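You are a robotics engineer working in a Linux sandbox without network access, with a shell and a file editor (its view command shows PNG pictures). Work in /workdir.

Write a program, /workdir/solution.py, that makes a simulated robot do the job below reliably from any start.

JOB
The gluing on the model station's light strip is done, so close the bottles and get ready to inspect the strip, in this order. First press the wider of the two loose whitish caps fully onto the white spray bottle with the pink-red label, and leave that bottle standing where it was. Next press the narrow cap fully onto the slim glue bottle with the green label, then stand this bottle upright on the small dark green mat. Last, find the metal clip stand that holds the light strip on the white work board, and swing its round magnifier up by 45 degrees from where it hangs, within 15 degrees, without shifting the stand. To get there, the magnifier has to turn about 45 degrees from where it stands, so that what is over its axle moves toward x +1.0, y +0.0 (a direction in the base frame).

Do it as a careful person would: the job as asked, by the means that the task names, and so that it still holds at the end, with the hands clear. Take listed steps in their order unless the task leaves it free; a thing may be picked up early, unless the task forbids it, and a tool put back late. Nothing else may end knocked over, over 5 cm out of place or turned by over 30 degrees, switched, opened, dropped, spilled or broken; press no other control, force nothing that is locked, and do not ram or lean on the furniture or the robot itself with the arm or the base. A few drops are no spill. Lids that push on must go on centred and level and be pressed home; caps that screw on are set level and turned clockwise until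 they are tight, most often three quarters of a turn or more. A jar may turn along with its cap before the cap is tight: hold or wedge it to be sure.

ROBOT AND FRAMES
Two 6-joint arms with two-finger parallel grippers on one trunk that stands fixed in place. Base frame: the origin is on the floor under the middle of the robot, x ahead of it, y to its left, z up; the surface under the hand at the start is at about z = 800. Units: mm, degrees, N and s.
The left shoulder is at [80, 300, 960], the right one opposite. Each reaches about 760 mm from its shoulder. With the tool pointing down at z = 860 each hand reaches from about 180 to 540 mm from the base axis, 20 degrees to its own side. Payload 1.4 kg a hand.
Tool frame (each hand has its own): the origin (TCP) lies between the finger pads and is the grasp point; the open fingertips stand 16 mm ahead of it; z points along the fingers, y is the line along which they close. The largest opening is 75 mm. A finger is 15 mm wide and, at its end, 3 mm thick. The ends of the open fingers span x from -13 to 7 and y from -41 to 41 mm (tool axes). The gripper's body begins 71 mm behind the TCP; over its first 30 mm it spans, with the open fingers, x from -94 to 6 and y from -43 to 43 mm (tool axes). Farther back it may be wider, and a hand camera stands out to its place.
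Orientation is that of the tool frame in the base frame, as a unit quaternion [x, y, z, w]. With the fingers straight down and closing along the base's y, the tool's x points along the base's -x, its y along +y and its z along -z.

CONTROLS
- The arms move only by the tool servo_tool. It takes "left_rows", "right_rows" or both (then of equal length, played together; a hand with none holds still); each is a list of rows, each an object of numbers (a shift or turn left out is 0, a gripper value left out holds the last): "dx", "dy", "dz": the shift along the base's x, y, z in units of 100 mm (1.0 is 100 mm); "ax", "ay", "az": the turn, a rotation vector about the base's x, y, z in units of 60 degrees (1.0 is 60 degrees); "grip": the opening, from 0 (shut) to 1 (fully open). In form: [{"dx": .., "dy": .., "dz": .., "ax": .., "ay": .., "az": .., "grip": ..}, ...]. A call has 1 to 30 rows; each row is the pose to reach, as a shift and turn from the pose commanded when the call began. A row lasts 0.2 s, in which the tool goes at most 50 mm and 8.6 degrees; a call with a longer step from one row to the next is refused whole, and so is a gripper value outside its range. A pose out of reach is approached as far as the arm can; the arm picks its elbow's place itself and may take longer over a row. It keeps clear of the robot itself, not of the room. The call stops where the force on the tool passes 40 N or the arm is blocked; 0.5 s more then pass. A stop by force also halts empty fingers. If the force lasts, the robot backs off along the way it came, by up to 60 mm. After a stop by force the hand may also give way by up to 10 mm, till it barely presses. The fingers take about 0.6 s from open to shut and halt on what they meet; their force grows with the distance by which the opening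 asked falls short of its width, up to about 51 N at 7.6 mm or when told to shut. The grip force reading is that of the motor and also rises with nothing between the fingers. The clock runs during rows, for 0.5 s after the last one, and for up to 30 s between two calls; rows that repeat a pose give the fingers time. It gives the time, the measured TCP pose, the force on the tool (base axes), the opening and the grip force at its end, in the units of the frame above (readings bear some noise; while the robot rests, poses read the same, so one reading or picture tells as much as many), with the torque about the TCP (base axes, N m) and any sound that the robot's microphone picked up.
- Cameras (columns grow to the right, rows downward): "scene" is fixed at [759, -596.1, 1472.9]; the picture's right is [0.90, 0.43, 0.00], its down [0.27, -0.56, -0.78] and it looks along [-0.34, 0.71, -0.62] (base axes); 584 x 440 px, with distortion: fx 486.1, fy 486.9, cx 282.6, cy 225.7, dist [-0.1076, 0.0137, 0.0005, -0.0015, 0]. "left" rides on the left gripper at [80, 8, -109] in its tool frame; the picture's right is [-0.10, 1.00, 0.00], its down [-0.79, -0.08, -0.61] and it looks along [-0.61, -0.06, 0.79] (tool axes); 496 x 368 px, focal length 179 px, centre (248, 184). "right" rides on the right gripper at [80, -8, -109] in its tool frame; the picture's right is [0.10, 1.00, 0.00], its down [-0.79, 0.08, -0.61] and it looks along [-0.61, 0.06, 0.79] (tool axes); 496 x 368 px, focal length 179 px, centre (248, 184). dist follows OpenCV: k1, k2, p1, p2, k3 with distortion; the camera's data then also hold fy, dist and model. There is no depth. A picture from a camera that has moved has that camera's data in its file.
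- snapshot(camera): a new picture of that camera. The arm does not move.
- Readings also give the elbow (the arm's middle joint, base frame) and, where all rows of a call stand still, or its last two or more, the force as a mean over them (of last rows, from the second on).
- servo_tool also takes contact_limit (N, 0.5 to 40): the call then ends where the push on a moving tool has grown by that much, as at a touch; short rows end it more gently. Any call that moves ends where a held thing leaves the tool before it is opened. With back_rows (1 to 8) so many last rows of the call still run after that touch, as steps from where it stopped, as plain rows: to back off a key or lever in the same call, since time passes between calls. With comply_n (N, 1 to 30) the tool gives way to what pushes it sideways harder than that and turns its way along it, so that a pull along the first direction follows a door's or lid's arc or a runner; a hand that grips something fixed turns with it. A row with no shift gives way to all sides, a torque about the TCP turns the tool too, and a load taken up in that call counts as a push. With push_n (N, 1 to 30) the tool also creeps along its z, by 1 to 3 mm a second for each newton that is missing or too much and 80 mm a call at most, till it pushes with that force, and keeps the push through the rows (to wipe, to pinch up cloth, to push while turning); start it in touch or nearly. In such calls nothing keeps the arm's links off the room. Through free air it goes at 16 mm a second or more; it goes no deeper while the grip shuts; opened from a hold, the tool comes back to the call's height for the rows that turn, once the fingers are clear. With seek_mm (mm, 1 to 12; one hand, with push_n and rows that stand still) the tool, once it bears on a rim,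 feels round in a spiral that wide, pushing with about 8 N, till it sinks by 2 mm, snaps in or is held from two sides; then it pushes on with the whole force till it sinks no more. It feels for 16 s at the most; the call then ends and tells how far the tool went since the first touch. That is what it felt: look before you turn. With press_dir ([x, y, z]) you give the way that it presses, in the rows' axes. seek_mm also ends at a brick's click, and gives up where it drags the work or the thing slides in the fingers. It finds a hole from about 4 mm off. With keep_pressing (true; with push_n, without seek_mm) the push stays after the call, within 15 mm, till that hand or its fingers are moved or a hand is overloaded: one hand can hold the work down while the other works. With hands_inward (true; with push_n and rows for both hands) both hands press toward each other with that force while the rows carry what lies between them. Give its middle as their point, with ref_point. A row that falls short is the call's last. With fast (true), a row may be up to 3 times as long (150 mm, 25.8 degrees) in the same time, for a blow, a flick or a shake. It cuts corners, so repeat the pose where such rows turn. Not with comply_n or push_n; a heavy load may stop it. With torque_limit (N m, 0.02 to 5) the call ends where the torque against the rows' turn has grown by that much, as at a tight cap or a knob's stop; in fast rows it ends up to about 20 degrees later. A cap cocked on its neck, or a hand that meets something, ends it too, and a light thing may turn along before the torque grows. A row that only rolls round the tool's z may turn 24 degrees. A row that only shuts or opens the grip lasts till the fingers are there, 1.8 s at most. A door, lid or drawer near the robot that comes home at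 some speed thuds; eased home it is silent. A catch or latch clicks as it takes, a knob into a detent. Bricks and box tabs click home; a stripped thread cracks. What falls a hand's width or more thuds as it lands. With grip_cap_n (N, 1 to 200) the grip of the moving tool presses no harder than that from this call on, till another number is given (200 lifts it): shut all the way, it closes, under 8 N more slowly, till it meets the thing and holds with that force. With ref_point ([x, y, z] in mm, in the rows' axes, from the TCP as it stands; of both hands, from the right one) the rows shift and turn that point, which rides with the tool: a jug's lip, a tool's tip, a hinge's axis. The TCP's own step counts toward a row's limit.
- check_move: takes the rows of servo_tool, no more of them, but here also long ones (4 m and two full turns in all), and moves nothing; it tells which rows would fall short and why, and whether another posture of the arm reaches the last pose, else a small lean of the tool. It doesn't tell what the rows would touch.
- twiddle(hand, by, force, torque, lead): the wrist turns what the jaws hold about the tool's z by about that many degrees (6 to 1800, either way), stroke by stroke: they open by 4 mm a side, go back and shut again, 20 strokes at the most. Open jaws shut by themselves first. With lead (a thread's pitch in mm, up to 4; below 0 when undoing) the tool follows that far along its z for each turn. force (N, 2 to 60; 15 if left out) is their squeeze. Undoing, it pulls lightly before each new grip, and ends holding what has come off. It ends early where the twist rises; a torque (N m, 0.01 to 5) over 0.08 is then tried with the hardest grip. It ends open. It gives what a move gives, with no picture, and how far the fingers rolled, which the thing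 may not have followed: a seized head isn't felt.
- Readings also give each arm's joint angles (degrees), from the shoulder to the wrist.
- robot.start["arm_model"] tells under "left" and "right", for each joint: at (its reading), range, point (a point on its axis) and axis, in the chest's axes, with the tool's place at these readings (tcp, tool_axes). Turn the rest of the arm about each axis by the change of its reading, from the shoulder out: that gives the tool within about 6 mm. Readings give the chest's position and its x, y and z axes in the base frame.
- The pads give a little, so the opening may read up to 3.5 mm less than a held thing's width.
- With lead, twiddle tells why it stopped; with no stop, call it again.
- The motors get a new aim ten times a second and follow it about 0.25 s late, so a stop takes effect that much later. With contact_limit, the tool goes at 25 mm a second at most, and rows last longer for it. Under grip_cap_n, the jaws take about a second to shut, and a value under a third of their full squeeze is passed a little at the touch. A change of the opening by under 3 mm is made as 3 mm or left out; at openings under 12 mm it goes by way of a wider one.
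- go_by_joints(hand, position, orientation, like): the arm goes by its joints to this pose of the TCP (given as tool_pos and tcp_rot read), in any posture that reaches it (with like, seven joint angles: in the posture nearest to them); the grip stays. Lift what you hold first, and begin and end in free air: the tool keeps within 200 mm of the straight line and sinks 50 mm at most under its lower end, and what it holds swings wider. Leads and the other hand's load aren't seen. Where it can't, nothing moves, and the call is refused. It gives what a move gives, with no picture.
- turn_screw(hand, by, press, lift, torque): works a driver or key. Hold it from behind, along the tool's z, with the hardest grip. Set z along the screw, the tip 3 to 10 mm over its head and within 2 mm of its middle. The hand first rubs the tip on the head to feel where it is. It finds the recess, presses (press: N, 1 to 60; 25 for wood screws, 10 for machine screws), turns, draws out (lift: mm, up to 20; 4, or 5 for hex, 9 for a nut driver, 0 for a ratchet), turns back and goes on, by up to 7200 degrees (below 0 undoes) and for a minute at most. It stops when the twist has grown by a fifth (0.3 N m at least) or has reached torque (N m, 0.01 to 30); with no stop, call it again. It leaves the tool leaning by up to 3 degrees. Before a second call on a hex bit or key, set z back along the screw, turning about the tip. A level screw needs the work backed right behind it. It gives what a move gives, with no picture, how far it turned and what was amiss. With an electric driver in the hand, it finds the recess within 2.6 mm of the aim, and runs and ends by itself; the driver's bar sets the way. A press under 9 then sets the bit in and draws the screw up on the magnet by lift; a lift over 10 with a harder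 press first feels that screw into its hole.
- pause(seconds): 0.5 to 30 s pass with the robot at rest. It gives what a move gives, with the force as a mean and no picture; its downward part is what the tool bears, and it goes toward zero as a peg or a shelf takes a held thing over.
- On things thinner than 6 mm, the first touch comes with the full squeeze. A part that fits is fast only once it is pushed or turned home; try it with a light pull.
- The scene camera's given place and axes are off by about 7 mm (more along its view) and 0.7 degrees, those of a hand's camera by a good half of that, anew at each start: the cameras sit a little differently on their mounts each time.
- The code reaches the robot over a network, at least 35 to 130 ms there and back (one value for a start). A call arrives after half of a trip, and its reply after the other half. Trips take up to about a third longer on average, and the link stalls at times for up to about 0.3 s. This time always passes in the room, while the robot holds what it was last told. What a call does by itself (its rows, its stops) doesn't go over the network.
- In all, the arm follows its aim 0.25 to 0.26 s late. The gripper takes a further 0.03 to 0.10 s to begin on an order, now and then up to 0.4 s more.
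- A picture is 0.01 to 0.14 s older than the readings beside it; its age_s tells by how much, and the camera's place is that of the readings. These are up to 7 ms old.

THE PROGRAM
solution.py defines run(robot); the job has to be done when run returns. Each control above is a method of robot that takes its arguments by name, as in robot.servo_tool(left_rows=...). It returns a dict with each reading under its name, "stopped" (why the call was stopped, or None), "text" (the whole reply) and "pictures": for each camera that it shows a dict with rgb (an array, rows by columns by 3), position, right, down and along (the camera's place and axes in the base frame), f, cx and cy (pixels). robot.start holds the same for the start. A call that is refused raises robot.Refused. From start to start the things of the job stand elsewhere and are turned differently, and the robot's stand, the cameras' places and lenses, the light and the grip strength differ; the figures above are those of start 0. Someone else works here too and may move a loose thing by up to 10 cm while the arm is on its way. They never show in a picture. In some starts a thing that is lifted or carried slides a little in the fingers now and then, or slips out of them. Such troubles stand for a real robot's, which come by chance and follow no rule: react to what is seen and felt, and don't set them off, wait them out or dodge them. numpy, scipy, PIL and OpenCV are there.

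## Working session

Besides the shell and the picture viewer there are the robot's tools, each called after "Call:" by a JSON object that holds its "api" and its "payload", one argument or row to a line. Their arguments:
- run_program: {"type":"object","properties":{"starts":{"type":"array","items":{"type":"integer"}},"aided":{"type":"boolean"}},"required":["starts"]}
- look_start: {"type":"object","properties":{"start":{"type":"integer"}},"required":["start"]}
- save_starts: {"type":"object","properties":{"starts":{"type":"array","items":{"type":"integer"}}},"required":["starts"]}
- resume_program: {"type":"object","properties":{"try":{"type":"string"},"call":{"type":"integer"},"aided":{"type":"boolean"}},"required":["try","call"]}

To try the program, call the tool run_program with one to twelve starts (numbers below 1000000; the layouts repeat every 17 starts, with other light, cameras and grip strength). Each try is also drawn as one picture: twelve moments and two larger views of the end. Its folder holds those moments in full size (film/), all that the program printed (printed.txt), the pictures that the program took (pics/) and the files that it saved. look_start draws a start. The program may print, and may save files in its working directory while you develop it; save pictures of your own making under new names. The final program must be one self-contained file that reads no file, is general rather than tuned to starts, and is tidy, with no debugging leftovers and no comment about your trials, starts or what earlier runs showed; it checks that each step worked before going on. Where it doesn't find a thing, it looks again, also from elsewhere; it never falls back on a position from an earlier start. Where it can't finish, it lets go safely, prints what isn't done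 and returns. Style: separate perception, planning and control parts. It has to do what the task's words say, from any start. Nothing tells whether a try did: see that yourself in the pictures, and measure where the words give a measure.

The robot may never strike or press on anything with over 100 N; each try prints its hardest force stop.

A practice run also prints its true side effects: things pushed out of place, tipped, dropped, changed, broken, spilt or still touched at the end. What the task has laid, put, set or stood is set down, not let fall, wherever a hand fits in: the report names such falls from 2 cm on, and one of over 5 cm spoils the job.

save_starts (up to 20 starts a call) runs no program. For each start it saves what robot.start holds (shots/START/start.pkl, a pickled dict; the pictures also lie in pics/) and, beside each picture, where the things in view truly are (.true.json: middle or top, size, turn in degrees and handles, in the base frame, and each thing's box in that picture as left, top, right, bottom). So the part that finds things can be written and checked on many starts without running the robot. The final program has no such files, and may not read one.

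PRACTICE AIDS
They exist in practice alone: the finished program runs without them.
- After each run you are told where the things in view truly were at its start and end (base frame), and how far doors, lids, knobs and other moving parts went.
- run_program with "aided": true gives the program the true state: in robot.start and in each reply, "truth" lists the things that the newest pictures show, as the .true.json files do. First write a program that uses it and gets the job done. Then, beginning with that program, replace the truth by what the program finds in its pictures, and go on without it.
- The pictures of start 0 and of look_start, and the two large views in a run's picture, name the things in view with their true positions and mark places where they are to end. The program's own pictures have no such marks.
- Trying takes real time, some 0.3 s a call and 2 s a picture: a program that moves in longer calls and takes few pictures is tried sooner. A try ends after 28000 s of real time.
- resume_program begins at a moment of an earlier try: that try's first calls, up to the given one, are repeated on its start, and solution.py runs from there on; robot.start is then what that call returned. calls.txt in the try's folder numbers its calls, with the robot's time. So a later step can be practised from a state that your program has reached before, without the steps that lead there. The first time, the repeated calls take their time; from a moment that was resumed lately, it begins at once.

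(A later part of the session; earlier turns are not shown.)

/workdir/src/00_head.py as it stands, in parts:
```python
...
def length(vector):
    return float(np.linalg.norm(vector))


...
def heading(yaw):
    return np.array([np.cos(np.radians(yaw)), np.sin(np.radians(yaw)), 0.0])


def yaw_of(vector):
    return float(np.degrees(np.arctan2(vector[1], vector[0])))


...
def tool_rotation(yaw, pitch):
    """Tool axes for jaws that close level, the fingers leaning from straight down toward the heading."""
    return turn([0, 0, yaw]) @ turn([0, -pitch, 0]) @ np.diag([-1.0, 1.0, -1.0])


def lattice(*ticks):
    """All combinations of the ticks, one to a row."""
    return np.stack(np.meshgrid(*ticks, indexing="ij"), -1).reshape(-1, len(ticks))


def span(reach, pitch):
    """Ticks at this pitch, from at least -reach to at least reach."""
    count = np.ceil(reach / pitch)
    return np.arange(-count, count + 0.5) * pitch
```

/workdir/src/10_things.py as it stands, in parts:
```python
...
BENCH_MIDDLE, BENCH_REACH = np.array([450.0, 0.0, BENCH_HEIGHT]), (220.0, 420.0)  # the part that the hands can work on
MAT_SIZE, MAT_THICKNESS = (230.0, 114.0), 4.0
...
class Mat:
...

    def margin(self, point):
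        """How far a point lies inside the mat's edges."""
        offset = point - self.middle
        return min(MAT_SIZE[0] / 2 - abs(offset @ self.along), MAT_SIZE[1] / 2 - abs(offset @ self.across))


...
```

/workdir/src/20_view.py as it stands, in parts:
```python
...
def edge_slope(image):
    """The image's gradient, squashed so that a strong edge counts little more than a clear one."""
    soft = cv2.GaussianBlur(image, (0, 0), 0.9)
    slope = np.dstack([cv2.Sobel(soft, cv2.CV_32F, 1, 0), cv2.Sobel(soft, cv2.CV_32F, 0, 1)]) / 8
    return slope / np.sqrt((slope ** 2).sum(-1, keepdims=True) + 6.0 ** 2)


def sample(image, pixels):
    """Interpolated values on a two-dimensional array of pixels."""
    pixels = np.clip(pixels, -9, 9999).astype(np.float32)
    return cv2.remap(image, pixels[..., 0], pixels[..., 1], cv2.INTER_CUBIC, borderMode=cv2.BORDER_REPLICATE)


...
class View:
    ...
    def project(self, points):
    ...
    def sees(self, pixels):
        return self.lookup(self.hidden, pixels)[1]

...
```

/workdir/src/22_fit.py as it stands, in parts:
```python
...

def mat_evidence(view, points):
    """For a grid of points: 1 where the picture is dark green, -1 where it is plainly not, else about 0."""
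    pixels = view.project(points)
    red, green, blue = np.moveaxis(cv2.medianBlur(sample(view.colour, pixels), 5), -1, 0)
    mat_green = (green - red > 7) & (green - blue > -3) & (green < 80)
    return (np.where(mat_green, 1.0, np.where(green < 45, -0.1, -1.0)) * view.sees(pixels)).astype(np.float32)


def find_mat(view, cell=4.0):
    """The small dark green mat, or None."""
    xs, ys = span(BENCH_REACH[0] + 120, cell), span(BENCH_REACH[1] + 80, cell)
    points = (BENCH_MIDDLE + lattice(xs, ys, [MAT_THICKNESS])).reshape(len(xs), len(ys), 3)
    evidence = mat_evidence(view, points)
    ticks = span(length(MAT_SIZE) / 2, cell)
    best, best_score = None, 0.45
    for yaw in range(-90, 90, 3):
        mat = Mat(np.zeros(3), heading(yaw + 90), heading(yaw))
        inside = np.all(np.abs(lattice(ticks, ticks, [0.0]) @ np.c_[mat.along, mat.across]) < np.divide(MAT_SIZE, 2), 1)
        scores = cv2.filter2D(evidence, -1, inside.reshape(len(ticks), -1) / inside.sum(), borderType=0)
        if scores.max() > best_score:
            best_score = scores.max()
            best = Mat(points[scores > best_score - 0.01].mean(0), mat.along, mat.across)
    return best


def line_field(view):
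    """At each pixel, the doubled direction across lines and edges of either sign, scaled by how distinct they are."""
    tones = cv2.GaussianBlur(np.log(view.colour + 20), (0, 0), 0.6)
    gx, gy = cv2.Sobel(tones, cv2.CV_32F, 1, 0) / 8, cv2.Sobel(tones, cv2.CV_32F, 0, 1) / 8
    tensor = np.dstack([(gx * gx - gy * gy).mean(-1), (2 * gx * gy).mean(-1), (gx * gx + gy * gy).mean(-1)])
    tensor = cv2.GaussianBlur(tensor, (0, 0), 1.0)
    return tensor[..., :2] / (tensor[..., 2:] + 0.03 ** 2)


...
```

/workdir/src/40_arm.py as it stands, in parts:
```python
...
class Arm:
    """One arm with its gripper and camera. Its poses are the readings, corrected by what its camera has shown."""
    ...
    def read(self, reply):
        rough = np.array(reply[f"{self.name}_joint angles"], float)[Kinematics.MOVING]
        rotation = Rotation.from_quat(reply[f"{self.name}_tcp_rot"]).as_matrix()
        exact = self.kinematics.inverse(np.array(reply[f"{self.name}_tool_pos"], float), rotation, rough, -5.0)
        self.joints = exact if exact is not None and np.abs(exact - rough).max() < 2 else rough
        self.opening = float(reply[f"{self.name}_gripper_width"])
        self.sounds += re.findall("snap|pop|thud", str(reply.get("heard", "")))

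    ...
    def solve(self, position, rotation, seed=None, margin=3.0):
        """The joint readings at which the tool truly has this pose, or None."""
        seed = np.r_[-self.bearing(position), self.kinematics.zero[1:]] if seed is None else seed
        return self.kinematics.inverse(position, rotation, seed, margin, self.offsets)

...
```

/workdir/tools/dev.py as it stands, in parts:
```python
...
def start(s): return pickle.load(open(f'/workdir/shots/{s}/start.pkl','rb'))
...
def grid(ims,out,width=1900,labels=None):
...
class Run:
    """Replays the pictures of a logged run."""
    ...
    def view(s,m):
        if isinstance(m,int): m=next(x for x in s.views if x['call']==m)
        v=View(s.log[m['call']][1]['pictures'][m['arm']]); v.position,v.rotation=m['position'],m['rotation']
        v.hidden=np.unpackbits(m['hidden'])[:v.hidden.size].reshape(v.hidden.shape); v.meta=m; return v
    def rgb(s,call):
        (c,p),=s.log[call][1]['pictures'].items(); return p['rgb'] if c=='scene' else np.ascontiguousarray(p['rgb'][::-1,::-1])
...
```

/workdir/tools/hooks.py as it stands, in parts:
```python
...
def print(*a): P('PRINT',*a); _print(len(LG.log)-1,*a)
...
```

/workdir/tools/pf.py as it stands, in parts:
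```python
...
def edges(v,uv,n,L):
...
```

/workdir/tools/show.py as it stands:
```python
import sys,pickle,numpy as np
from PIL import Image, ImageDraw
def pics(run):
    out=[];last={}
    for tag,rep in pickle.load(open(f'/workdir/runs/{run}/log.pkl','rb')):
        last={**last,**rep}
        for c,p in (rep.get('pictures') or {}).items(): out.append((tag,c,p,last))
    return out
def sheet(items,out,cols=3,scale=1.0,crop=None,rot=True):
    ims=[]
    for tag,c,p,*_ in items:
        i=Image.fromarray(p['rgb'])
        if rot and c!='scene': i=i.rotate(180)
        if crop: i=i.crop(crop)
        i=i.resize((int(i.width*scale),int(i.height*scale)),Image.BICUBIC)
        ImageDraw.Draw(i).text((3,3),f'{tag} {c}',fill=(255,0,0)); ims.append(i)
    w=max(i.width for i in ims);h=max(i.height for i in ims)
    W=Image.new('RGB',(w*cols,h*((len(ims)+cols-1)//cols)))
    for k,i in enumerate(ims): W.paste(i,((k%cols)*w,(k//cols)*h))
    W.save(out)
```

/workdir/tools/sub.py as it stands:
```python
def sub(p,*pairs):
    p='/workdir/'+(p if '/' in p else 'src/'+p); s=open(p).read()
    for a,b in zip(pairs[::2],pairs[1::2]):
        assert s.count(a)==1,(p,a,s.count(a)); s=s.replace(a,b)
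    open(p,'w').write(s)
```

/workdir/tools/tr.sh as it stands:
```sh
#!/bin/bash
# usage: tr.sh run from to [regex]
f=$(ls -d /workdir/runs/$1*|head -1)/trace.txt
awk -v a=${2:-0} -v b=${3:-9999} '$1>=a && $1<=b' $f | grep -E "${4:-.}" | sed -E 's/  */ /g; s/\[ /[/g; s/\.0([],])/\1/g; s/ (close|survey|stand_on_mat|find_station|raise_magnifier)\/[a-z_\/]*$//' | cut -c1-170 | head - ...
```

View /workdir/view/a.png

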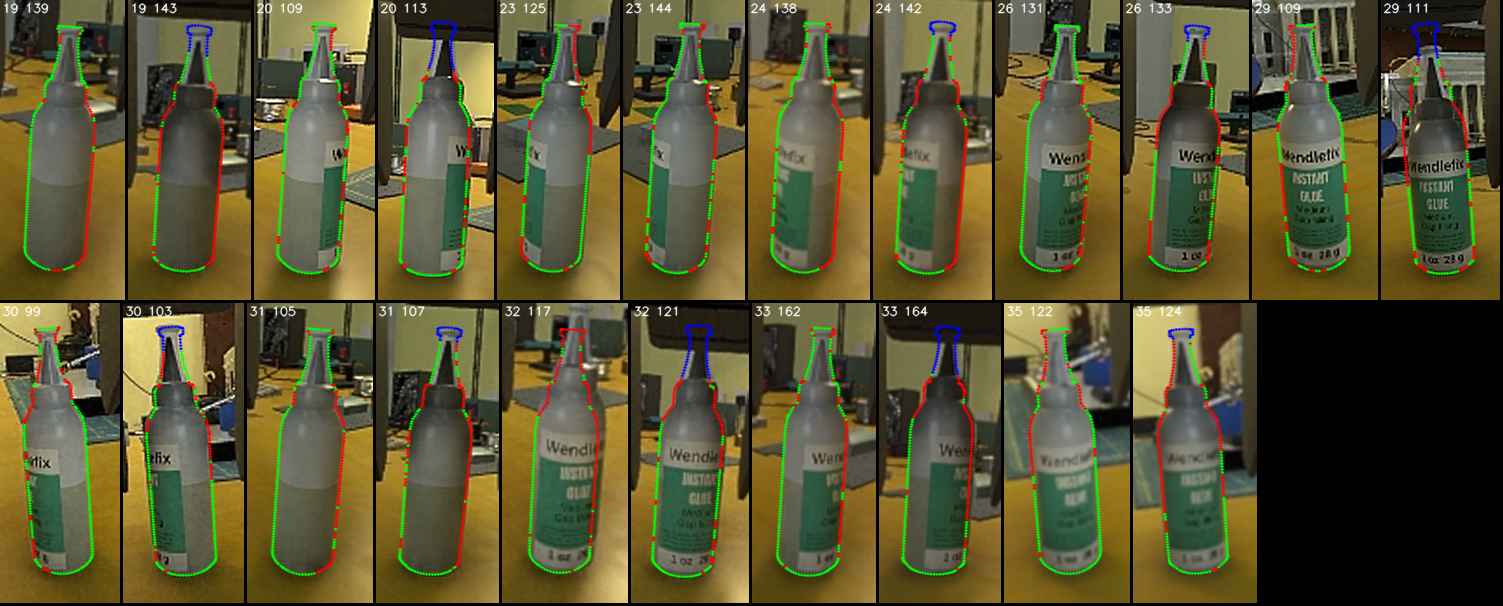

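```bash
cd /workdir && cat > /tmp/t.py <<'EOF'
import sys; sys.path.insert(0,'tools')
from dev import *
ims=[];lab=[]
for s in (20,24,26,33):
    r=Run(f'023_start{s}'); m=next(m for m in r.views if m['tag'].endswith('stand_on_mat/look')); ims.append(r.rgb(m['call'])); lab.append(f'{s}')
r=Run('023_start26')
for c in (62,76): ims.append(r.rgb(c)); lab.append(r.log[c][0])
grid(ims,'view/a.png',1500,lab)
EOF
python /tmp/t.py; bash tools/tr.sh 023_start26 0 78 'narrow|go left|PRINT|plumb left' 40 | cut -c1-130; for d in runs/023*; do grep ' mat ' $d/trace.txt | head -2 | sed -E 's/.*\), array\(//; s/  */ /g' | tr '\n' '|'; echo; done
```

```text
3 go left [310. 400. 1000.] yaw 20 pitch 20 miss [0.3 0.1 -0.3] rows 7 t 5.70
7 go left [340. 200. 990.] yaw -20 pitch 20 miss [1. -0.1 -0.9] rows 10 t 11.60
8 plumb left glue bottle tilt [-1.8 0.8] off [1.7 0.2 -0.1]
12 go left [310. 400. 1000.] yaw 20 pitch 20 miss [-0.1 -1.1 -1. ] rows 10 t 22.00
13 located narrow cap [444.5 177.8 800. ] err [4.5 -2.2 -0. ] support 0.76
14 go left [521.5 110. 980. ] yaw -22 pitch 55 miss [-0.5 1.2 -1.6] rows 15 t 37.40
16 go left [514.5 155.7 980. ] yaw -40 pitch 55 miss [0.1 0.5 -1.6] rows 5 t 39.10
18 go left [310. 400. 1000.] yaw 20 pitch 20 miss [0.1 0.2 -0.8] rows 14 t 44.20
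22 fit narrow cap [443.6 177.6 810.5] err [3.6 -2.4 10.5] moved [-7.3 -21.3 10.5] tilt 0.2 q 0.83 seen 1.00 d 338
34 fit narrow cap [443. 181.2 802.9] err [3. 1.2 2.9] moved [-2.5 -5.9 2.9] tilt 0.1 q 0.81 seen 1.00 d 384
59 go left [352.9 213.6 965. ] yaw -16 pitch 30 miss [-0.7 0.1 -3. ] rows 9 t 101.40
60 plumb left glue bottle tilt [-0.4 0.2] off [1.9 0.1 -0.2]
61 go left [395.4 196.4 965. ] yaw -17 pitch 30 miss [0.3 0.7 -0.4] rows 4 t 103.00
62 plumb left glue bottle tilt [0.1 0.1] off [1.8 0.1 -0.4]
62 PRINT While trying to cap the glue bottle: the narrow cap is not where it was seen.
63 go left [310. 400. 1000.] yaw 20 pitch 20 miss [-0.4 -0.7 -1.1] rows 10 t 105.80
66 go left [450. 230. 990.] yaw -45 pitch 30 miss [-0.2 -0.4 -0.2] rows 12 t 109.90
67 plumb left glue bottle tilt [0.7 0.2] off [1.5 -0.3 -1.3]
71 go left [310. 400. 1000.] yaw 20 pitch 20 miss [0.6 -0.5 0.2] rows 13 t 120.90
72 located narrow cap [438.7 172.9 800. ] err [-1.3 -7.1 -0. ] support 1.51
73 go left [347.3 202.7 965. ] yaw -19 pitch 30 miss [-1.9 0.4 -3.8] rows 10 t 133.10
74 plumb left glue bottle tilt [-1.7 0.2] off [1.7 -0.6 -1.6]
75 go left [391.3 188.8 965. ] yaw -19 pitch 30 miss [-0.4 -0.4 -1.2] rows 4 t 134.70
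76 plumb left glue bottle tilt [-0.4 -0. ] off [1.8 -0.7 -1.7]
76 PRINT While trying to cap the glue bottle: the narrow cap is not where it was seen.
77 go left [310. 400. 1000.] yaw 20 pitch 20 miss [0.5 -0.7 -1.3] rows 11 t 137.80
[ -8., -16., 2.]), 0.0)|[12., -4., 2.]), 0.0)|
[-4., 10., 2.]), 0.0)|[ 4. , -15.3, 2. ]), 0.0)|
[6., 0., 2.]), 0.0)|[ 6., -8., 2.]), 0.0)|
[-8., 4., 2.]), -3.0000000000000004)|[ 16.7, -96. , 2. ]), 3.0000000000000004)|
[ 10., -16., 2.]), 0.0)|[ 2.7, -80. , 2. ]), 3.0000000000000004)|
[ 0., -8., 2.]), 0.0)|
[2.7, 0.7, 2. ]), 0.0)|[-12., -10., 2.]), 0.0)|
[ 4., -16., 2.]), 0.0)|[ -6., -26., 2.]), 0.0)|
[16., 6., 2.]), -3.0000000000000004)|[ 14. , -11.5, 2. ]), 0.0)|
[ 12., -10., 2.]), 0.0)|112 mat None|
[ 2., -8., 2.]), 0.0)|[-20. , -60.6, 2. ]), -57.00000000000001)|
[-18., 10., 2.]), 0.0)|[-6., 16., 2.]), 0.0)|
```

View /workdir/view/a.png

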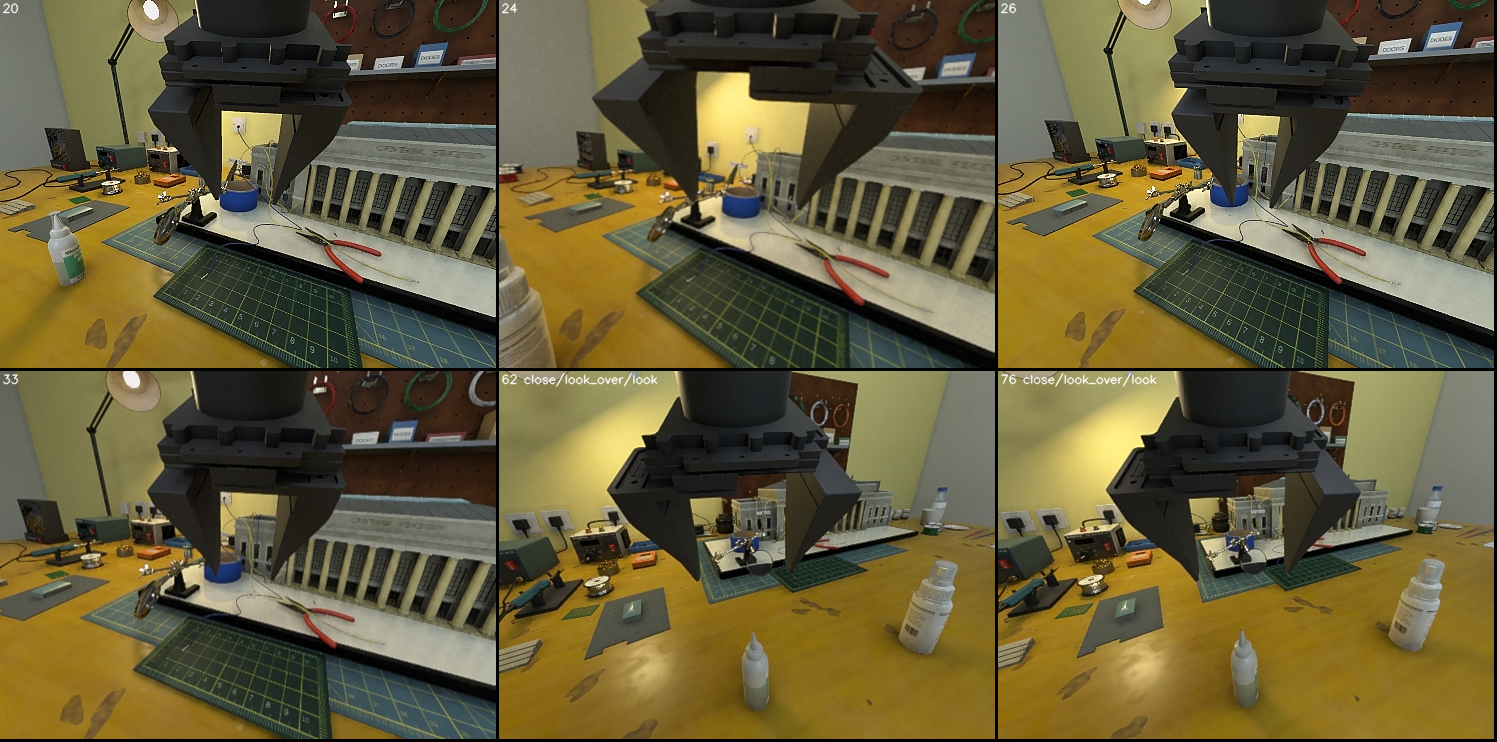

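```bash
cd /workdir && cat > tools/t26.py <<'EOF'
import sys; sys.path.insert(0,'/workdir/tools')
from dev import *
def matviews():
    for d in sorted(glob.glob('/workdir/runs/023*')+glob.glob('/workdir/runs/017*')):
        r=Run(os.path.basename(d)); T=next(m['T'] for m in r.views if 'small craft mat' in m['T']); c=np.array(T['small craft mat']['centre'])
        sc=[m for m in r.views if m['arm']=='scene'][:1]; sv=[m for m in r.views if m['tag'].endswith('survey/look')][:2]; cl=[m for m in r.views if m['tag'].endswith('stand_on_mat/look')][:1]
        for kind,ms in (('scene',sc),('survey',sv),('close',cl)):
            for m in ms: yield r.name,kind,r.view(m),c
if __name__=='__main__':
    for name,kind,v,c in matviews():
        if kind=='survey': continue
        def med(dx,dy,rx,ry):
            p=c+lattice(np.linspace(dx-rx,dx+rx,9),np.linspace(dy-ry,dy+ry,15),[2.0]); uv=v.project(p)[None]; ok=v.sees(uv)[0]
            return np.median(sample(v.colour,uv)[0][ok],0).round().astype(int) if ok.sum()>5 else None
        print(name[-2:],kind,'small',med(0,0,35,80),'big right',med(20,-170,15,25),'big left',med(25,150,12,15),'bench',med(-110,0,20,60))
EOF
python tools/t26.py
```

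```text
t0 scene small [43 59 48] big right [68 93 97] big left [71 91 87] bench [148 118  32]
t0 close small [19 32 25] big right [46 65 67] big left [46 59 54] bench [102  82  21]
t1 scene small [47 61 56] big right [70 93 98] big left [70 92 89] bench [154 130  72]
t1 close small [21 33 26] big right [45 62 63] big left [39 45 41] bench [96 77 19]
19 scene small [41 54 49] big right [63 82 85] big left [64 79 75] bench [157 126  66]
19 close small [46 56 41] big right [57 81 85] big left [ 93 103  88] bench [141 112  32]
20 scene small [31 48 43] big right [57 82 90] big left [56 76 77] bench [134 109  35]
20 close small [39 50 38] big right [56 80 85] big left [ 90 100  86] bench [138 108  32]
23 scene small [37 53 47] big right [60 85 90] big left [66 81 79] bench [147 121  66]
23 close small [40 50 36] big right [49 72 74] big left [83 93 81] bench [134 107  28]
24 scene small [38 53 48] big right [57 80 84] big left [61 80 82] bench [136 110  43]
24 close small [50 55 36] big right [56 76 78] big left [ 98 104  85] bench None
26 scene small [39 55 49] big right [65 90 99] big left [68 89 89] bench [148 118  38]
26 close small [37 46 35] big right [49 70 75] big left [80 89 78] bench [129 101  28]
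27 scene small [41 57 50] big right [ 69  95 100] big left [67 87 83] bench [154 123  46]
29 scene small [41 57 48] big right [69 92 98] big left [68 89 86] bench [149 120  40]
29 close small [19 32 23] big right [42 59 61] big left [44 49 46] bench [109  86  24]
30 scene small [43 57 51] big right [66 87 92] big left [67 85 81] bench [148 120  58]
30 close small [20 32 27] big right [43 61 64] big left None bench None
31 scene small [45 57 46] big right [78 95 92] big left [73 91 82] bench [144 112  52]
31 close small [41 49 34] big right [51 76 79] big left [85 97 83] bench [131 140 135]
32 scene small [34 51 45] big right [59 83 89] big left [69 90 84] bench [133 111  46]
32 close small [45 51 39] big right [54 74 77] big left [88 96 83] bench None
33 scene small [42 57 47] big right [ 70  95 102] big left [73 93 87] bench [150 117  31]
33 close small [43 52 38] big right [62 86 88] big left [ 92 100  86] bench [151 116  35]
35 scene small [38 54 47] big right [65 89 94] big left [58 79 76] bench [143 117  36]
35 close small [22 34 27] big right [45 62 65] big left [43 47 42] bench [108  87  23]
```

```bash
cd /workdir && python - <<'EOF'
s=open('src/22_fit.py').read()
a=s.index('def mat_evidence'); b=s.index('def line_field')
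s=s[:a]+'''def mat_evidence(view, points):
    """For a grid of points: whether the picture is dark green there (1 or -1), and how it brightens along x and y."""
    pixels = view.project(points)
    red, green, blue = np.moveaxis(cv2.medianBlur(sample(view.colour, pixels), 5), -1, 0)
    dark_green = np.where((green > 1.05 * red) & (green > 1.02 * blue) & (green < 75), 1.0, -1.0)
    slope = edge_slope(100 * np.log(np.clip(green, 0, 90) + 10))
    return (np.dstack([dark_green, slope[..., ::-1]]) * view.sees(pixels)[..., None]).astype(np.float32)


def find_mat(view, cell=4.0):
    """The small dark green mat, darker than what it lies on; or None."""
    xs, ys = span(BENCH_REACH[0] + 120, cell), span(BENCH_REACH[1] + 80, cell)
    points = (BENCH_MIDDLE + lattice(xs, ys, [MAT_THICKNESS])).reshape(len(xs), len(ys), 3)
    evidence = mat_evidence(view, points)
    ticks = span(length(MAT_SIZE) / 2 + cell, cell)
    offsets = lattice(ticks, ticks, [0.0]).reshape(len(ticks), len(ticks), 3)
    best, best_score = None, 0.7
    for yaw in range(-90, 90, 3):
        mat = Mat(np.zeros(3), heading(yaw + 90), heading(yaw))
        inside = np.clip(mat.margin(offsets) / cell + 0.5, 0, 1)
        outward = -np.dstack(np.gradient(inside))
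        kernel = np.dstack([inside / inside.sum(), outward / np.linalg.norm(outward, axis=-1).sum()])
        scores = sum(cv2.filter2D(evidence[..., k], -1, kernel[..., k], borderType=0) for k in range(3))
        if scores.max() > best_score:
            best_score = scores.max()
            best = Mat(points[scores > best_score - 0.02].mean(0), mat.along, mat.across)
            best.score = best_score  # DEV
    return best


'''+s[b:]
open('src/22_fit.py','w').write(s)
import sys; sys.path.insert(0,'tools')
from sub import sub
sub('10_things.py','''    def margin(self, point):
        """How far a point lies inside the mat's edges."""
        offset = point - self.middle
        return min(MAT_SIZE[0] / 2 - abs(offset @ self.along), MAT_SIZE[1] / 2 - abs(offset @ self.across))
''','''    def margin(self, points):
        """How far points lie inside the mat's edges."""
        return (np.divide(MAT_SIZE, 2) - np.abs((points - self.middle) @ np.c_[self.along, self.across])).min(-1)
''')
EOF
cat > /tmp/t.py <<'EOF'
import sys; sys.path.insert(0,'tools')
from t26 import *
last=None; t=time.time(); n=0
for name,kind,v,c in matviews():
    m=find_mat(v); n+=1
    if name!=last: print('\n',name[-2:],end=' '); last=name
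    print(kind[:2],None if m is None else f"{(m.middle-c)[:2].round()} {yaw_of(m.across):.0f} s{m.score:.2f}",end=' | ')
print((time.time()-t)/n)
EOF
python /tmp/t.py
```

```text
 t0 sc [ 0. -4.] 0 s1.65 | su [1. 9.] 3 s1.04 | su [-38. -20.] 3 s0.81 | cl [29.  7.] 3 s1.32 | 
 t1 sc [-2.  4.] 0 s1.35 | su [ 18. -10.] 3 s0.89 | su [91. 29.] 0 s1.07 | cl [14. 10.] 0 s1.25 | 
 19 sc [ -8. -14.] 0 s1.66 | su [-10.  -4.] -3 s0.99 | su [ 6. -3.] 0 s1.07 | cl [32. -4.] 0 s1.39 | 
 20 sc [ 0. 12.] 0 s1.49 | su None | su [0. 4.] -3 s0.88 | cl [28. -8.] 0 s1.23 | 
 23 sc [ 6. -2.] 0 s1.64 | su [-23.  39.] -12 s0.80 | su [17.  3.] -3 s1.05 | cl [22. -8.] 0 s1.35 | 
 24 sc [-8.  6.] 0 s1.42 | su [-22.  23.] 3 s0.72 | su [50. 18.] -6 s1.01 | cl [34. 12.] 0 s1.00 | 
 26 sc [ 10. -16.] 0 s1.68 | su [ 48. 110.] -3 s0.74 | su [10.  0.] -3 s1.09 | cl [ 14. -12.] 3 s1.28 | 
 27 sc [  0. -10.] 0 s1.65 | su [  3. -15.] 0 s0.75 | su [44. 12.] 0 s1.02 | 
 29 sc [4. 0.] 0 s1.66 | su [ 0. -4.] -3 s1.02 | su None | cl [2. 0.] 0 s1.35 | 
 30 sc [  4. -16.] 0 s1.65 | su [10. -2.] -3 s0.97 | su [28.  2.] -3 s0.90 | cl [ 11. -13.] 0 s1.14 | 
 31 sc [18.  4.] 0 s1.69 | su None | su None | cl [30.  8.] 0 s1.39 | 
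 32 sc [ 13. -11.] 0 s1.56 | su [20. 20.] 3 s0.89 | su [52.  8.] -6 s1.12 | cl [ 16. -12.] 0 s1.12 | 
 33 sc [ 4. -8.] 0 s1.67 | su [58. 13.] 9 s0.74 | su [11.  2.] 3 s0.94 | cl [26.  0.] 0 s1.28 | 
 35 sc [-18.  12.] 0 s1.65 | su [ 18. -14.] 3 s0.73 | su [102.  32.] 0 s0.95 | cl [ 6. 18.] 0 s1.35 | 0.43563827167857777
```

```bash
cd /workdir && python - <<'EOF'
import sys; sys.path.insert(0,'tools')
from sub import sub
sub('22_fit.py','''        outward = -np.dstack(np.gradient(inside))
''','''        outward = -np.dstack(np.gradient(inside)) * (offsets @ mat.across < MAT_SIZE[1] / 2 - 2 * cell)[..., None]
''','''"""The small dark green mat, darker than what it lies on; or None."""''','''"""The small dark green mat, or None. It is darker than what lies before and beside it."""''')
EOF
python /tmp/t.py | sed -E 's/su [^|]*\| //g'; cat tools/t15.py | head -40; cat > /tmp/r.py <<'EOF'
import sys; sys.path.insert(0,'/workdir/tools')
from dev import *
class Rb:
    def __init__(s,st): s.start=st
a=Arm(Rb(start(0)),'right')
print(a.kinematics.limits.T, a.base)
for z in (825,850,900,925):
    row=[]
    for p in (25,30,35,40,45,50,55,60):
        ok=[(d,j[2]) for d in range(400,760,4) if (j:=a.solve(np.array([a.base[0]+d,a.base[1],z]),tool_rotation(0,p))) is not None]
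        row.append((p,ok[-1][0],int(ok[-1][1]),next(d for d,e in ok if e<45)))
    print(z,row)
EOF
python /tmp/r.py
```

```text
 t0 sc [-1. -3.] 0 s1.60 | cl [8. 6.] 0 s1.64 | 
 t1 sc [2. 4.] 0 s1.34 | cl [-2. 12.] 0 s1.29 | 
 19 sc [ -8. -14.] 0 s1.59 | cl [12. -4.] 0 s1.69 | 
 20 sc [-4. 12.] 0 s1.52 | cl [ 4. -8.] 0 s1.57 | 
 23 sc [ 6. -2.] 0 s1.59 | cl [ 6. -8.] 3 s1.55 | 
 24 sc [-8.  6.] 0 s1.39 | cl [10. 12.] 3 s1.11 | 
 26 sc [ 10. -16.] 0 s1.63 | cl [  2. -14.] 3 s1.42 | 
 27 sc [ 0. -8.] 0 s1.59 | 
 29 sc [4. 0.] 0 s1.61 | cl [-12.   0.] 0 s1.47 | 
 30 sc [  2. -16.] 0 s1.63 | cl [ -6. -12.] 0 s1.22 | 
 31 sc [18.  4.] 0 s1.64 | cl [14.  8.] 0 s1.60 | 
 32 sc [ 10. -10.] 0 s1.57 | cl [ -4. -14.] 0 s1.16 | 
 33 sc [ 4. -8.] 0 s1.62 | cl [10. -2.] 6 s1.48 | 
 35 sc [-18.  12.] 3 s1.61 | cl [-8. 16.] 0 s1.36 | 0.43734957088123666
from dev import *
class R:
    def __init__(s,S): s.start=S
for s in range(17):
    S=start(s);T=truth(s); t=time.time(); r=R(S); J=Job(r); b=J.bench
    for sh in list(b.shapes): b.put(Body(sh,np.r_[T[NAMES[sh.name]]['centre'][:2],800.],UP))
    b.mat=Mat(np.r_[T['small craft mat']['centre'][:2],804.],heading(90),heading(0)); b.magnifier=Magnifier(np.array(T['magnifier']['pivot']))
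    o=f'{s:2d} '
    for c in (SPRAY,GLUE):
        a,p=plan_capping(J.arms,c,b); cap=b.bodies[c.cap.name]; bo=b.bodies[c.bottle.name]
        c1,r1=plan_cap_pick(a,cap,c,p,b.obstacles(cap.name)); c2,r2=plan_cap_press(a,bo,c,p,b.obstacles(cap.name,bo.name))
        o+='| %s %d pick %.0f sw %.0f press %.0f sw %.0f'%(a.name[0],p,c1,yaw_of(r1[:,2])-a.bearing(cap.foot),c2,yaw_of(r2[:,2])-a.bearing(bo.foot))
        b.take(cap.name); b.put(Body(c.bottle.topped_by(c.cap,c.seat),bo.foot,UP))
    bo=b.bodies['glue bottle']; a,p=plan_carry(J.arms,bo,b); c1,r1=plan_bottle_grip(a,bo,p,b.obstacles(bo.name)); c2,f,r2=plan_mat_spot(a,bo.shape,p,b)
    o+='| %s %d grip %.0f sw %.0f spot %.0f %s'%(a.name[0],p,c1,yaw_of(r1[:,2])-a.bearing(bo.foot),c2,f-b.mat.middle)
    o+='| ring '+' '.join('%.0f'%angle_between(plan_ring_grip(J.arms[0],Magnifier(b.magnifier.hinge,x))[1][:,2],-UP) for x in(0,25,48,65))
    print(o,'%.1fs'%(time.time()-t))
[[-148.  -88.    2.  -88.    2. -118.]
 [ 173.  118.  175.   88.  178.  118.]] [  60.  -300.2  919.2]
825 [(25, 584, 27, 572), (30, 608, 22, 592), (35, 628, 25, 612), (40, 648, 26, 632), (45, 668, 25, 652), (50, 688, 22, 672), (55, 704, 24, 688), (60, 720, 23, 704)]
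850 [(25, 580, 24, 564), (30, 604, 16, 588), (35, 624, 23, 608), (40, 644, 25, 628), (45, 664, 26, 648), (50, 684, 24, 668), (55, 700, 27, 688), (60, 720, 16, 704)]
900 [(25, 564, 25, 548), (30, 588, 22, 572), (35, 612, 14, 592), (40, 632, 23, 616), (45, 652, 26, 636), (50, 672, 27, 660), (55, 692, 26, 676), (60, 712, 20, 696)]
925 [(25, 556, 21, 540), (30, 580, 15, 560), (35, 600, 25, 584), (40, 624, 22, 608), (45, 644, 27, 628), (50, 668, 20, 652), (55, 688, 20, 672), (60, 704, 26, 688)]
```

```bash
cd /workdir && wc -l src/*.py && cat tools/build.sh && cat src/00_head.py src/10_things.py
```

```text
   74 src/00_head.py
  167 src/10_things.py
   98 src/20_view.py
  242 src/22_fit.py
   53 src/24_finger.py
   66 src/26_bench.py
  268 src/30_plan.py
  197 src/40_arm.py
  366 src/50_job.py
 1531 total
#!/bin/bash
cd /workdir
if [ "$1" = final ]; then cat src/*.py | grep -v '# DEV' > solution.py; else cat src/*.py tools/hooks.py $1 > solution.py; fi
python -c "import ast;ast.parse(open('/workdir/solution.py').read())" && wc -l solution.py
"""Cap the spray bottle and the glue bottle, stand the glue bottle on the green mat, and swing the magnifier up.

Lengths are in mm, angles in degrees and forces in N, in the base frame unless a name says otherwise.
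"""
import copy
import re
from dataclasses import dataclass

import cv2
import numpy as np
from scipy.ndimage import maximum_filter
from scipy.spatial.transform import Rotation

# ======================================================================================================================
# Geometry
# ======================================================================================================================

UP = np.array([0.0, 0.0, 1.0])


def turn(rotvec):
    """Rotation matrix of a rotation vector."""
    return Rotation.from_rotvec(np.asarray(rotvec, float), degrees=True).as_matrix()


def turn_of(matrix):
    """Rotation vector of a rotation matrix."""
    return Rotation.from_matrix(matrix).as_rotvec(degrees=True)


def length(vector):
    return float(np.linalg.norm(vector))


def unit(vector):
    return vector / np.maximum(np.linalg.norm(vector, axis=-1, keepdims=True), 1e-9)


def level(vector):
    """The horizontal part of a vector."""
    return np.asarray(vector, float) * [1.0, 1.0, 0.0]


def heading(yaw):
    return np.array([np.cos(np.radians(yaw)), np.sin(np.radians(yaw)), 0.0])


def yaw_of(vector):
    return float(np.degrees(np.arctan2(vector[1], vector[0])))


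def angle_between(a, b):
    return float(np.degrees(np.arccos(np.clip(unit(a) @ unit(b), -1.0, 1.0))))


def turn_onto(a, b):
    """The shortest turn that takes direction a to direction b."""
    return turn(unit(np.cross(a, b)) * angle_between(a, b))


def tool_rotation(yaw, pitch):
    """Tool axes for jaws that close level, the fingers leaning from straight down toward the heading."""
    return turn([0, 0, yaw]) @ turn([0, -pitch, 0]) @ np.diag([-1.0, 1.0, -1.0])


def lattice(*ticks):
    """All combinations of the ticks, one to a row."""
    return np.stack(np.meshgrid(*ticks, indexing="ij"), -1).reshape(-1, len(ticks))


def span(reach, pitch):
    """Ticks at this pitch, from at least -reach to at least reach."""
    count = np.ceil(reach / pitch)
    return np.arange(-count, count + 0.5) * pitch


# ======================================================================================================================
# The things of the job
# ======================================================================================================================

class Shape:
    """A body of revolution, given by its (radius, height) profile from the foot up."""

    def __init__(self, name, profile, scale=1.0):
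        self.name = name
        self.profile = np.array(profile, float) * scale
        self.radius, self.height = self.profile.max(0)

    def topped_by(self, cap, seat):
        """This shape with a cap whose rim sits at that height."""
        return Shape(self.name, np.vstack([self.profile[self.profile[:, 1] < seat], cap.profile + [0, seat]]))

    def contains(self, offsets, axis):
        """Which of these offsets from the foot lie inside the body."""
        height = offsets @ axis
        radius = np.sqrt(np.maximum((offsets ** 2).sum(-1) - height ** 2, 0))
        return radius < np.interp(height, self.profile[:, 1], self.profile[:, 0], left=-1, right=-1)

    def outline(self, foot, axis, eye, step):
        """Points on the silhouette as seen from eye, about step apart, and their outward normals."""
        to_eye = eye - foot
        rise = to_eye @ axis
        distance = max(length(to_eye - rise * axis), 1e-3)
        front = (to_eye - rise * axis) / distance
        corners = np.vstack([[0, 0], self.profile, [0, self.height]])
        sides = np.diff(corners, axis=0)
        normals = unit(sides[:, ::-1] * [1, -1])
        found = []  # rows of: radius, height, angle from the front, radial and axial part of the normal
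        for start, side, normal in zip(corners, sides, normals):
            if normal[0] > 0.05:
                count = max(1, round(length(side) / step))
                r, z = (start + (np.arange(count)[:, None] + 0.5) / count * side).T
                cosine = (r + normal[1] / normal[0] * (z - rise)) / distance
                rows = np.c_[r, z, np.arccos(np.clip(cosine, -1, 1)), np.tile(normal, (count, 1))]
                found.append(rows[np.abs(cosine) < 1])
        for (r, z), below, above in zip(self.profile, normals, normals[1:]):
            if below[0] * above[1] > below[1] * above[0]:
                count = max(3, int(np.pi * r / step))
                around = (np.arange(count) + 0.5) / count * np.pi
                sight = np.c_[r - distance * np.cos(around), np.full(count, z - rise)]
                a, b = sight @ below, sight @ above
                normal = unit(np.abs(b)[:, None] * below + np.abs(a)[:, None] * above)
                found.append(np.c_[np.full(count, r), np.full(count, z), around, normal][a * b < 0])
        rows = np.vstack(found)
        rows = np.vstack([rows, rows * [1, 1, -1, 1, 1]])
        outward = np.cos(rows[:, 2:3]) * front + np.sin(rows[:, 2:3]) * np.cross(axis, front)
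        points = rows[:, :1] * outward + rows[:, 1:2] * axis
        normals = rows[:, 3:4] * outward + rows[:, 4:5] * axis
        along = np.linspace(-0.6, 0.6, 81)[:, None] * self.height
        probes = (points + 0.3 * normals)[:, None] + unit(points - to_eye)[:, None] * along
        free = ~self.contains(probes, axis).any(1)
        return foot + points[free], normals[free]


@dataclass
class Body:
    """A shape at a place; if it was fitted to a picture, also how well, and how much of it was in view."""

    shape: Shape
    foot: np.ndarray
    axis: np.ndarray
    quality: float = 0.0
    seen: float = 0.0
    tilt_covariance: np.ndarray = None

    @property
    def name(self):
        return self.shape.name

    @property
    def middle(self):
        return self.point(self.shape.height / 2)

    @property
    def tilt(self):
        return angle_between(self.axis, UP)

    def point(self, height):
        return self.foot + height * self.axis

    def placed(self, position, rotation):
        """The same body, given in a frame's own axes, in the axes that hold that frame."""
        return Body(self.shape, position + rotation @ self.foot, rotation @ self.axis)

    def relative_to(self, position, rotation):
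        return Body(self.shape, (self.foot - position) @ rotation, self.axis @ rotation)


@dataclass
class Closure:
    """A bottle and its push-on cap."""

    bottle: Shape
    cap: Shape
    seat: float  # height of the cap's rim on the closed bottle
    grip_height: float  # of the tool's point over the cap's rim
    grip_width: float  # the opening of jaws that hold the cap


SPRAY = Closure(
    Shape("spray bottle", [(17.5, 0), (18.1, 1.2), (18.1, 70.5), (17.3, 75.7), (15.2, 78.8), (14.3, 79), (14.1, 95.6),
                           (13.2, 97.4), (8.6, 97.9), (8.5, 103.8), (2.1, 104), (2.1, 109), (6.25, 109.5),
                           (6.25, 119.8), (5, 121)], 1.012),
    Shape("wide cap", [(11.1, 0), (11.1, 2.5), (10.8, 3.5), (10, 25), (9.4, 27), (8, 28)], 0.972),
    seat=98.0, grip_height=25.0, grip_width=19.5)
GLUE = Closure(
    Shape("glue bottle", [(11, 0), (13.1, 2.2), (13.1, 56.5), (12.3, 61.9), (10, 66), (8.45, 68.1), (8.4, 74.8),
                          (7.3, 76.8), (4.2, 77.6), (3.6, 81), (1, 95)]),
    Shape("narrow cap", [(6.1, 0), (6.1, 1.6), (4.3, 8.5), (3.55, 14), (3.55, 20.3), (4.9, 20.8), (4.9, 22.5)], 0.98),
    seat=77.0, grip_height=24.0, grip_width=9.5)

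BENCH_HEIGHT = 800.0
BENCH_MIDDLE, BENCH_REACH = np.array([450.0, 0.0, BENCH_HEIGHT]), (220.0, 420.0)  # the part that the hands can work on
MAT_SIZE, MAT_THICKNESS = (230.0, 114.0), 4.0
WORK_BOARD = ((0.0, 35.0), (150.0, 200.0))  # beyond the mat's far edge: from what distance on things stand how high

RING_RADIUS, RING_THICKNESS, LENS_RADIUS = 30.0, 8.0, 28.4
RING_HEIGHT = BENCH_HEIGHT + 56.0
RING_ARM = np.array([-69.0, 3.0, -25.0])  # from the hinge to the middle of the hanging ring
RING_NORMAL = unit(np.array([-0.63, 0.53, 0.57]))
HINGE_AXIS = unit(np.array([0.04, 1.0, 0.0]))  # what is over the axle moves toward +x
RING_YAW = yaw_of(-RING_NORMAL)
SWING = 45.0
SWING_SLACK = 3.0  # the magnifier stays this many degrees behind the hand
BEAR_DOWN = 2.0  # the hand aims this much too low, which keeps the light stand on its feet
PIVOT_SHIFT = np.array([0.0, 0.0, 6.0])  # it turns about a point this far from the hinge, so as not to push the stand

PRESS_LIMIT = 30.0
CARRY_GRIP_HEIGHT = 48.0


@dataclass
class Mat:
    middle: np.ndarray
    along: np.ndarray
    across: np.ndarray  # away from the robot

    def margin(self, points):
        """How far points lie inside the mat's edges."""
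        return (np.divide(MAT_SIZE, 2) - np.abs((points - self.middle) @ np.c_[self.along, self.across])).min(-1)


@dataclass
class Magnifier:
    hinge: np.ndarray
    angle: float = 0.0  # swung up from where it hung

    @property
    def swung(self):
        return turn(HINGE_AXIS * self.angle)

    @property
    def middle(self):
        return self.hinge + self.swung @ RING_ARM

    @property
    def normal(self):
        return self.swung @ RING_NORMAL

    def moved_to(self, middle):
        return Magnifier(self.hinge + middle - self.middle, self.angle)
```

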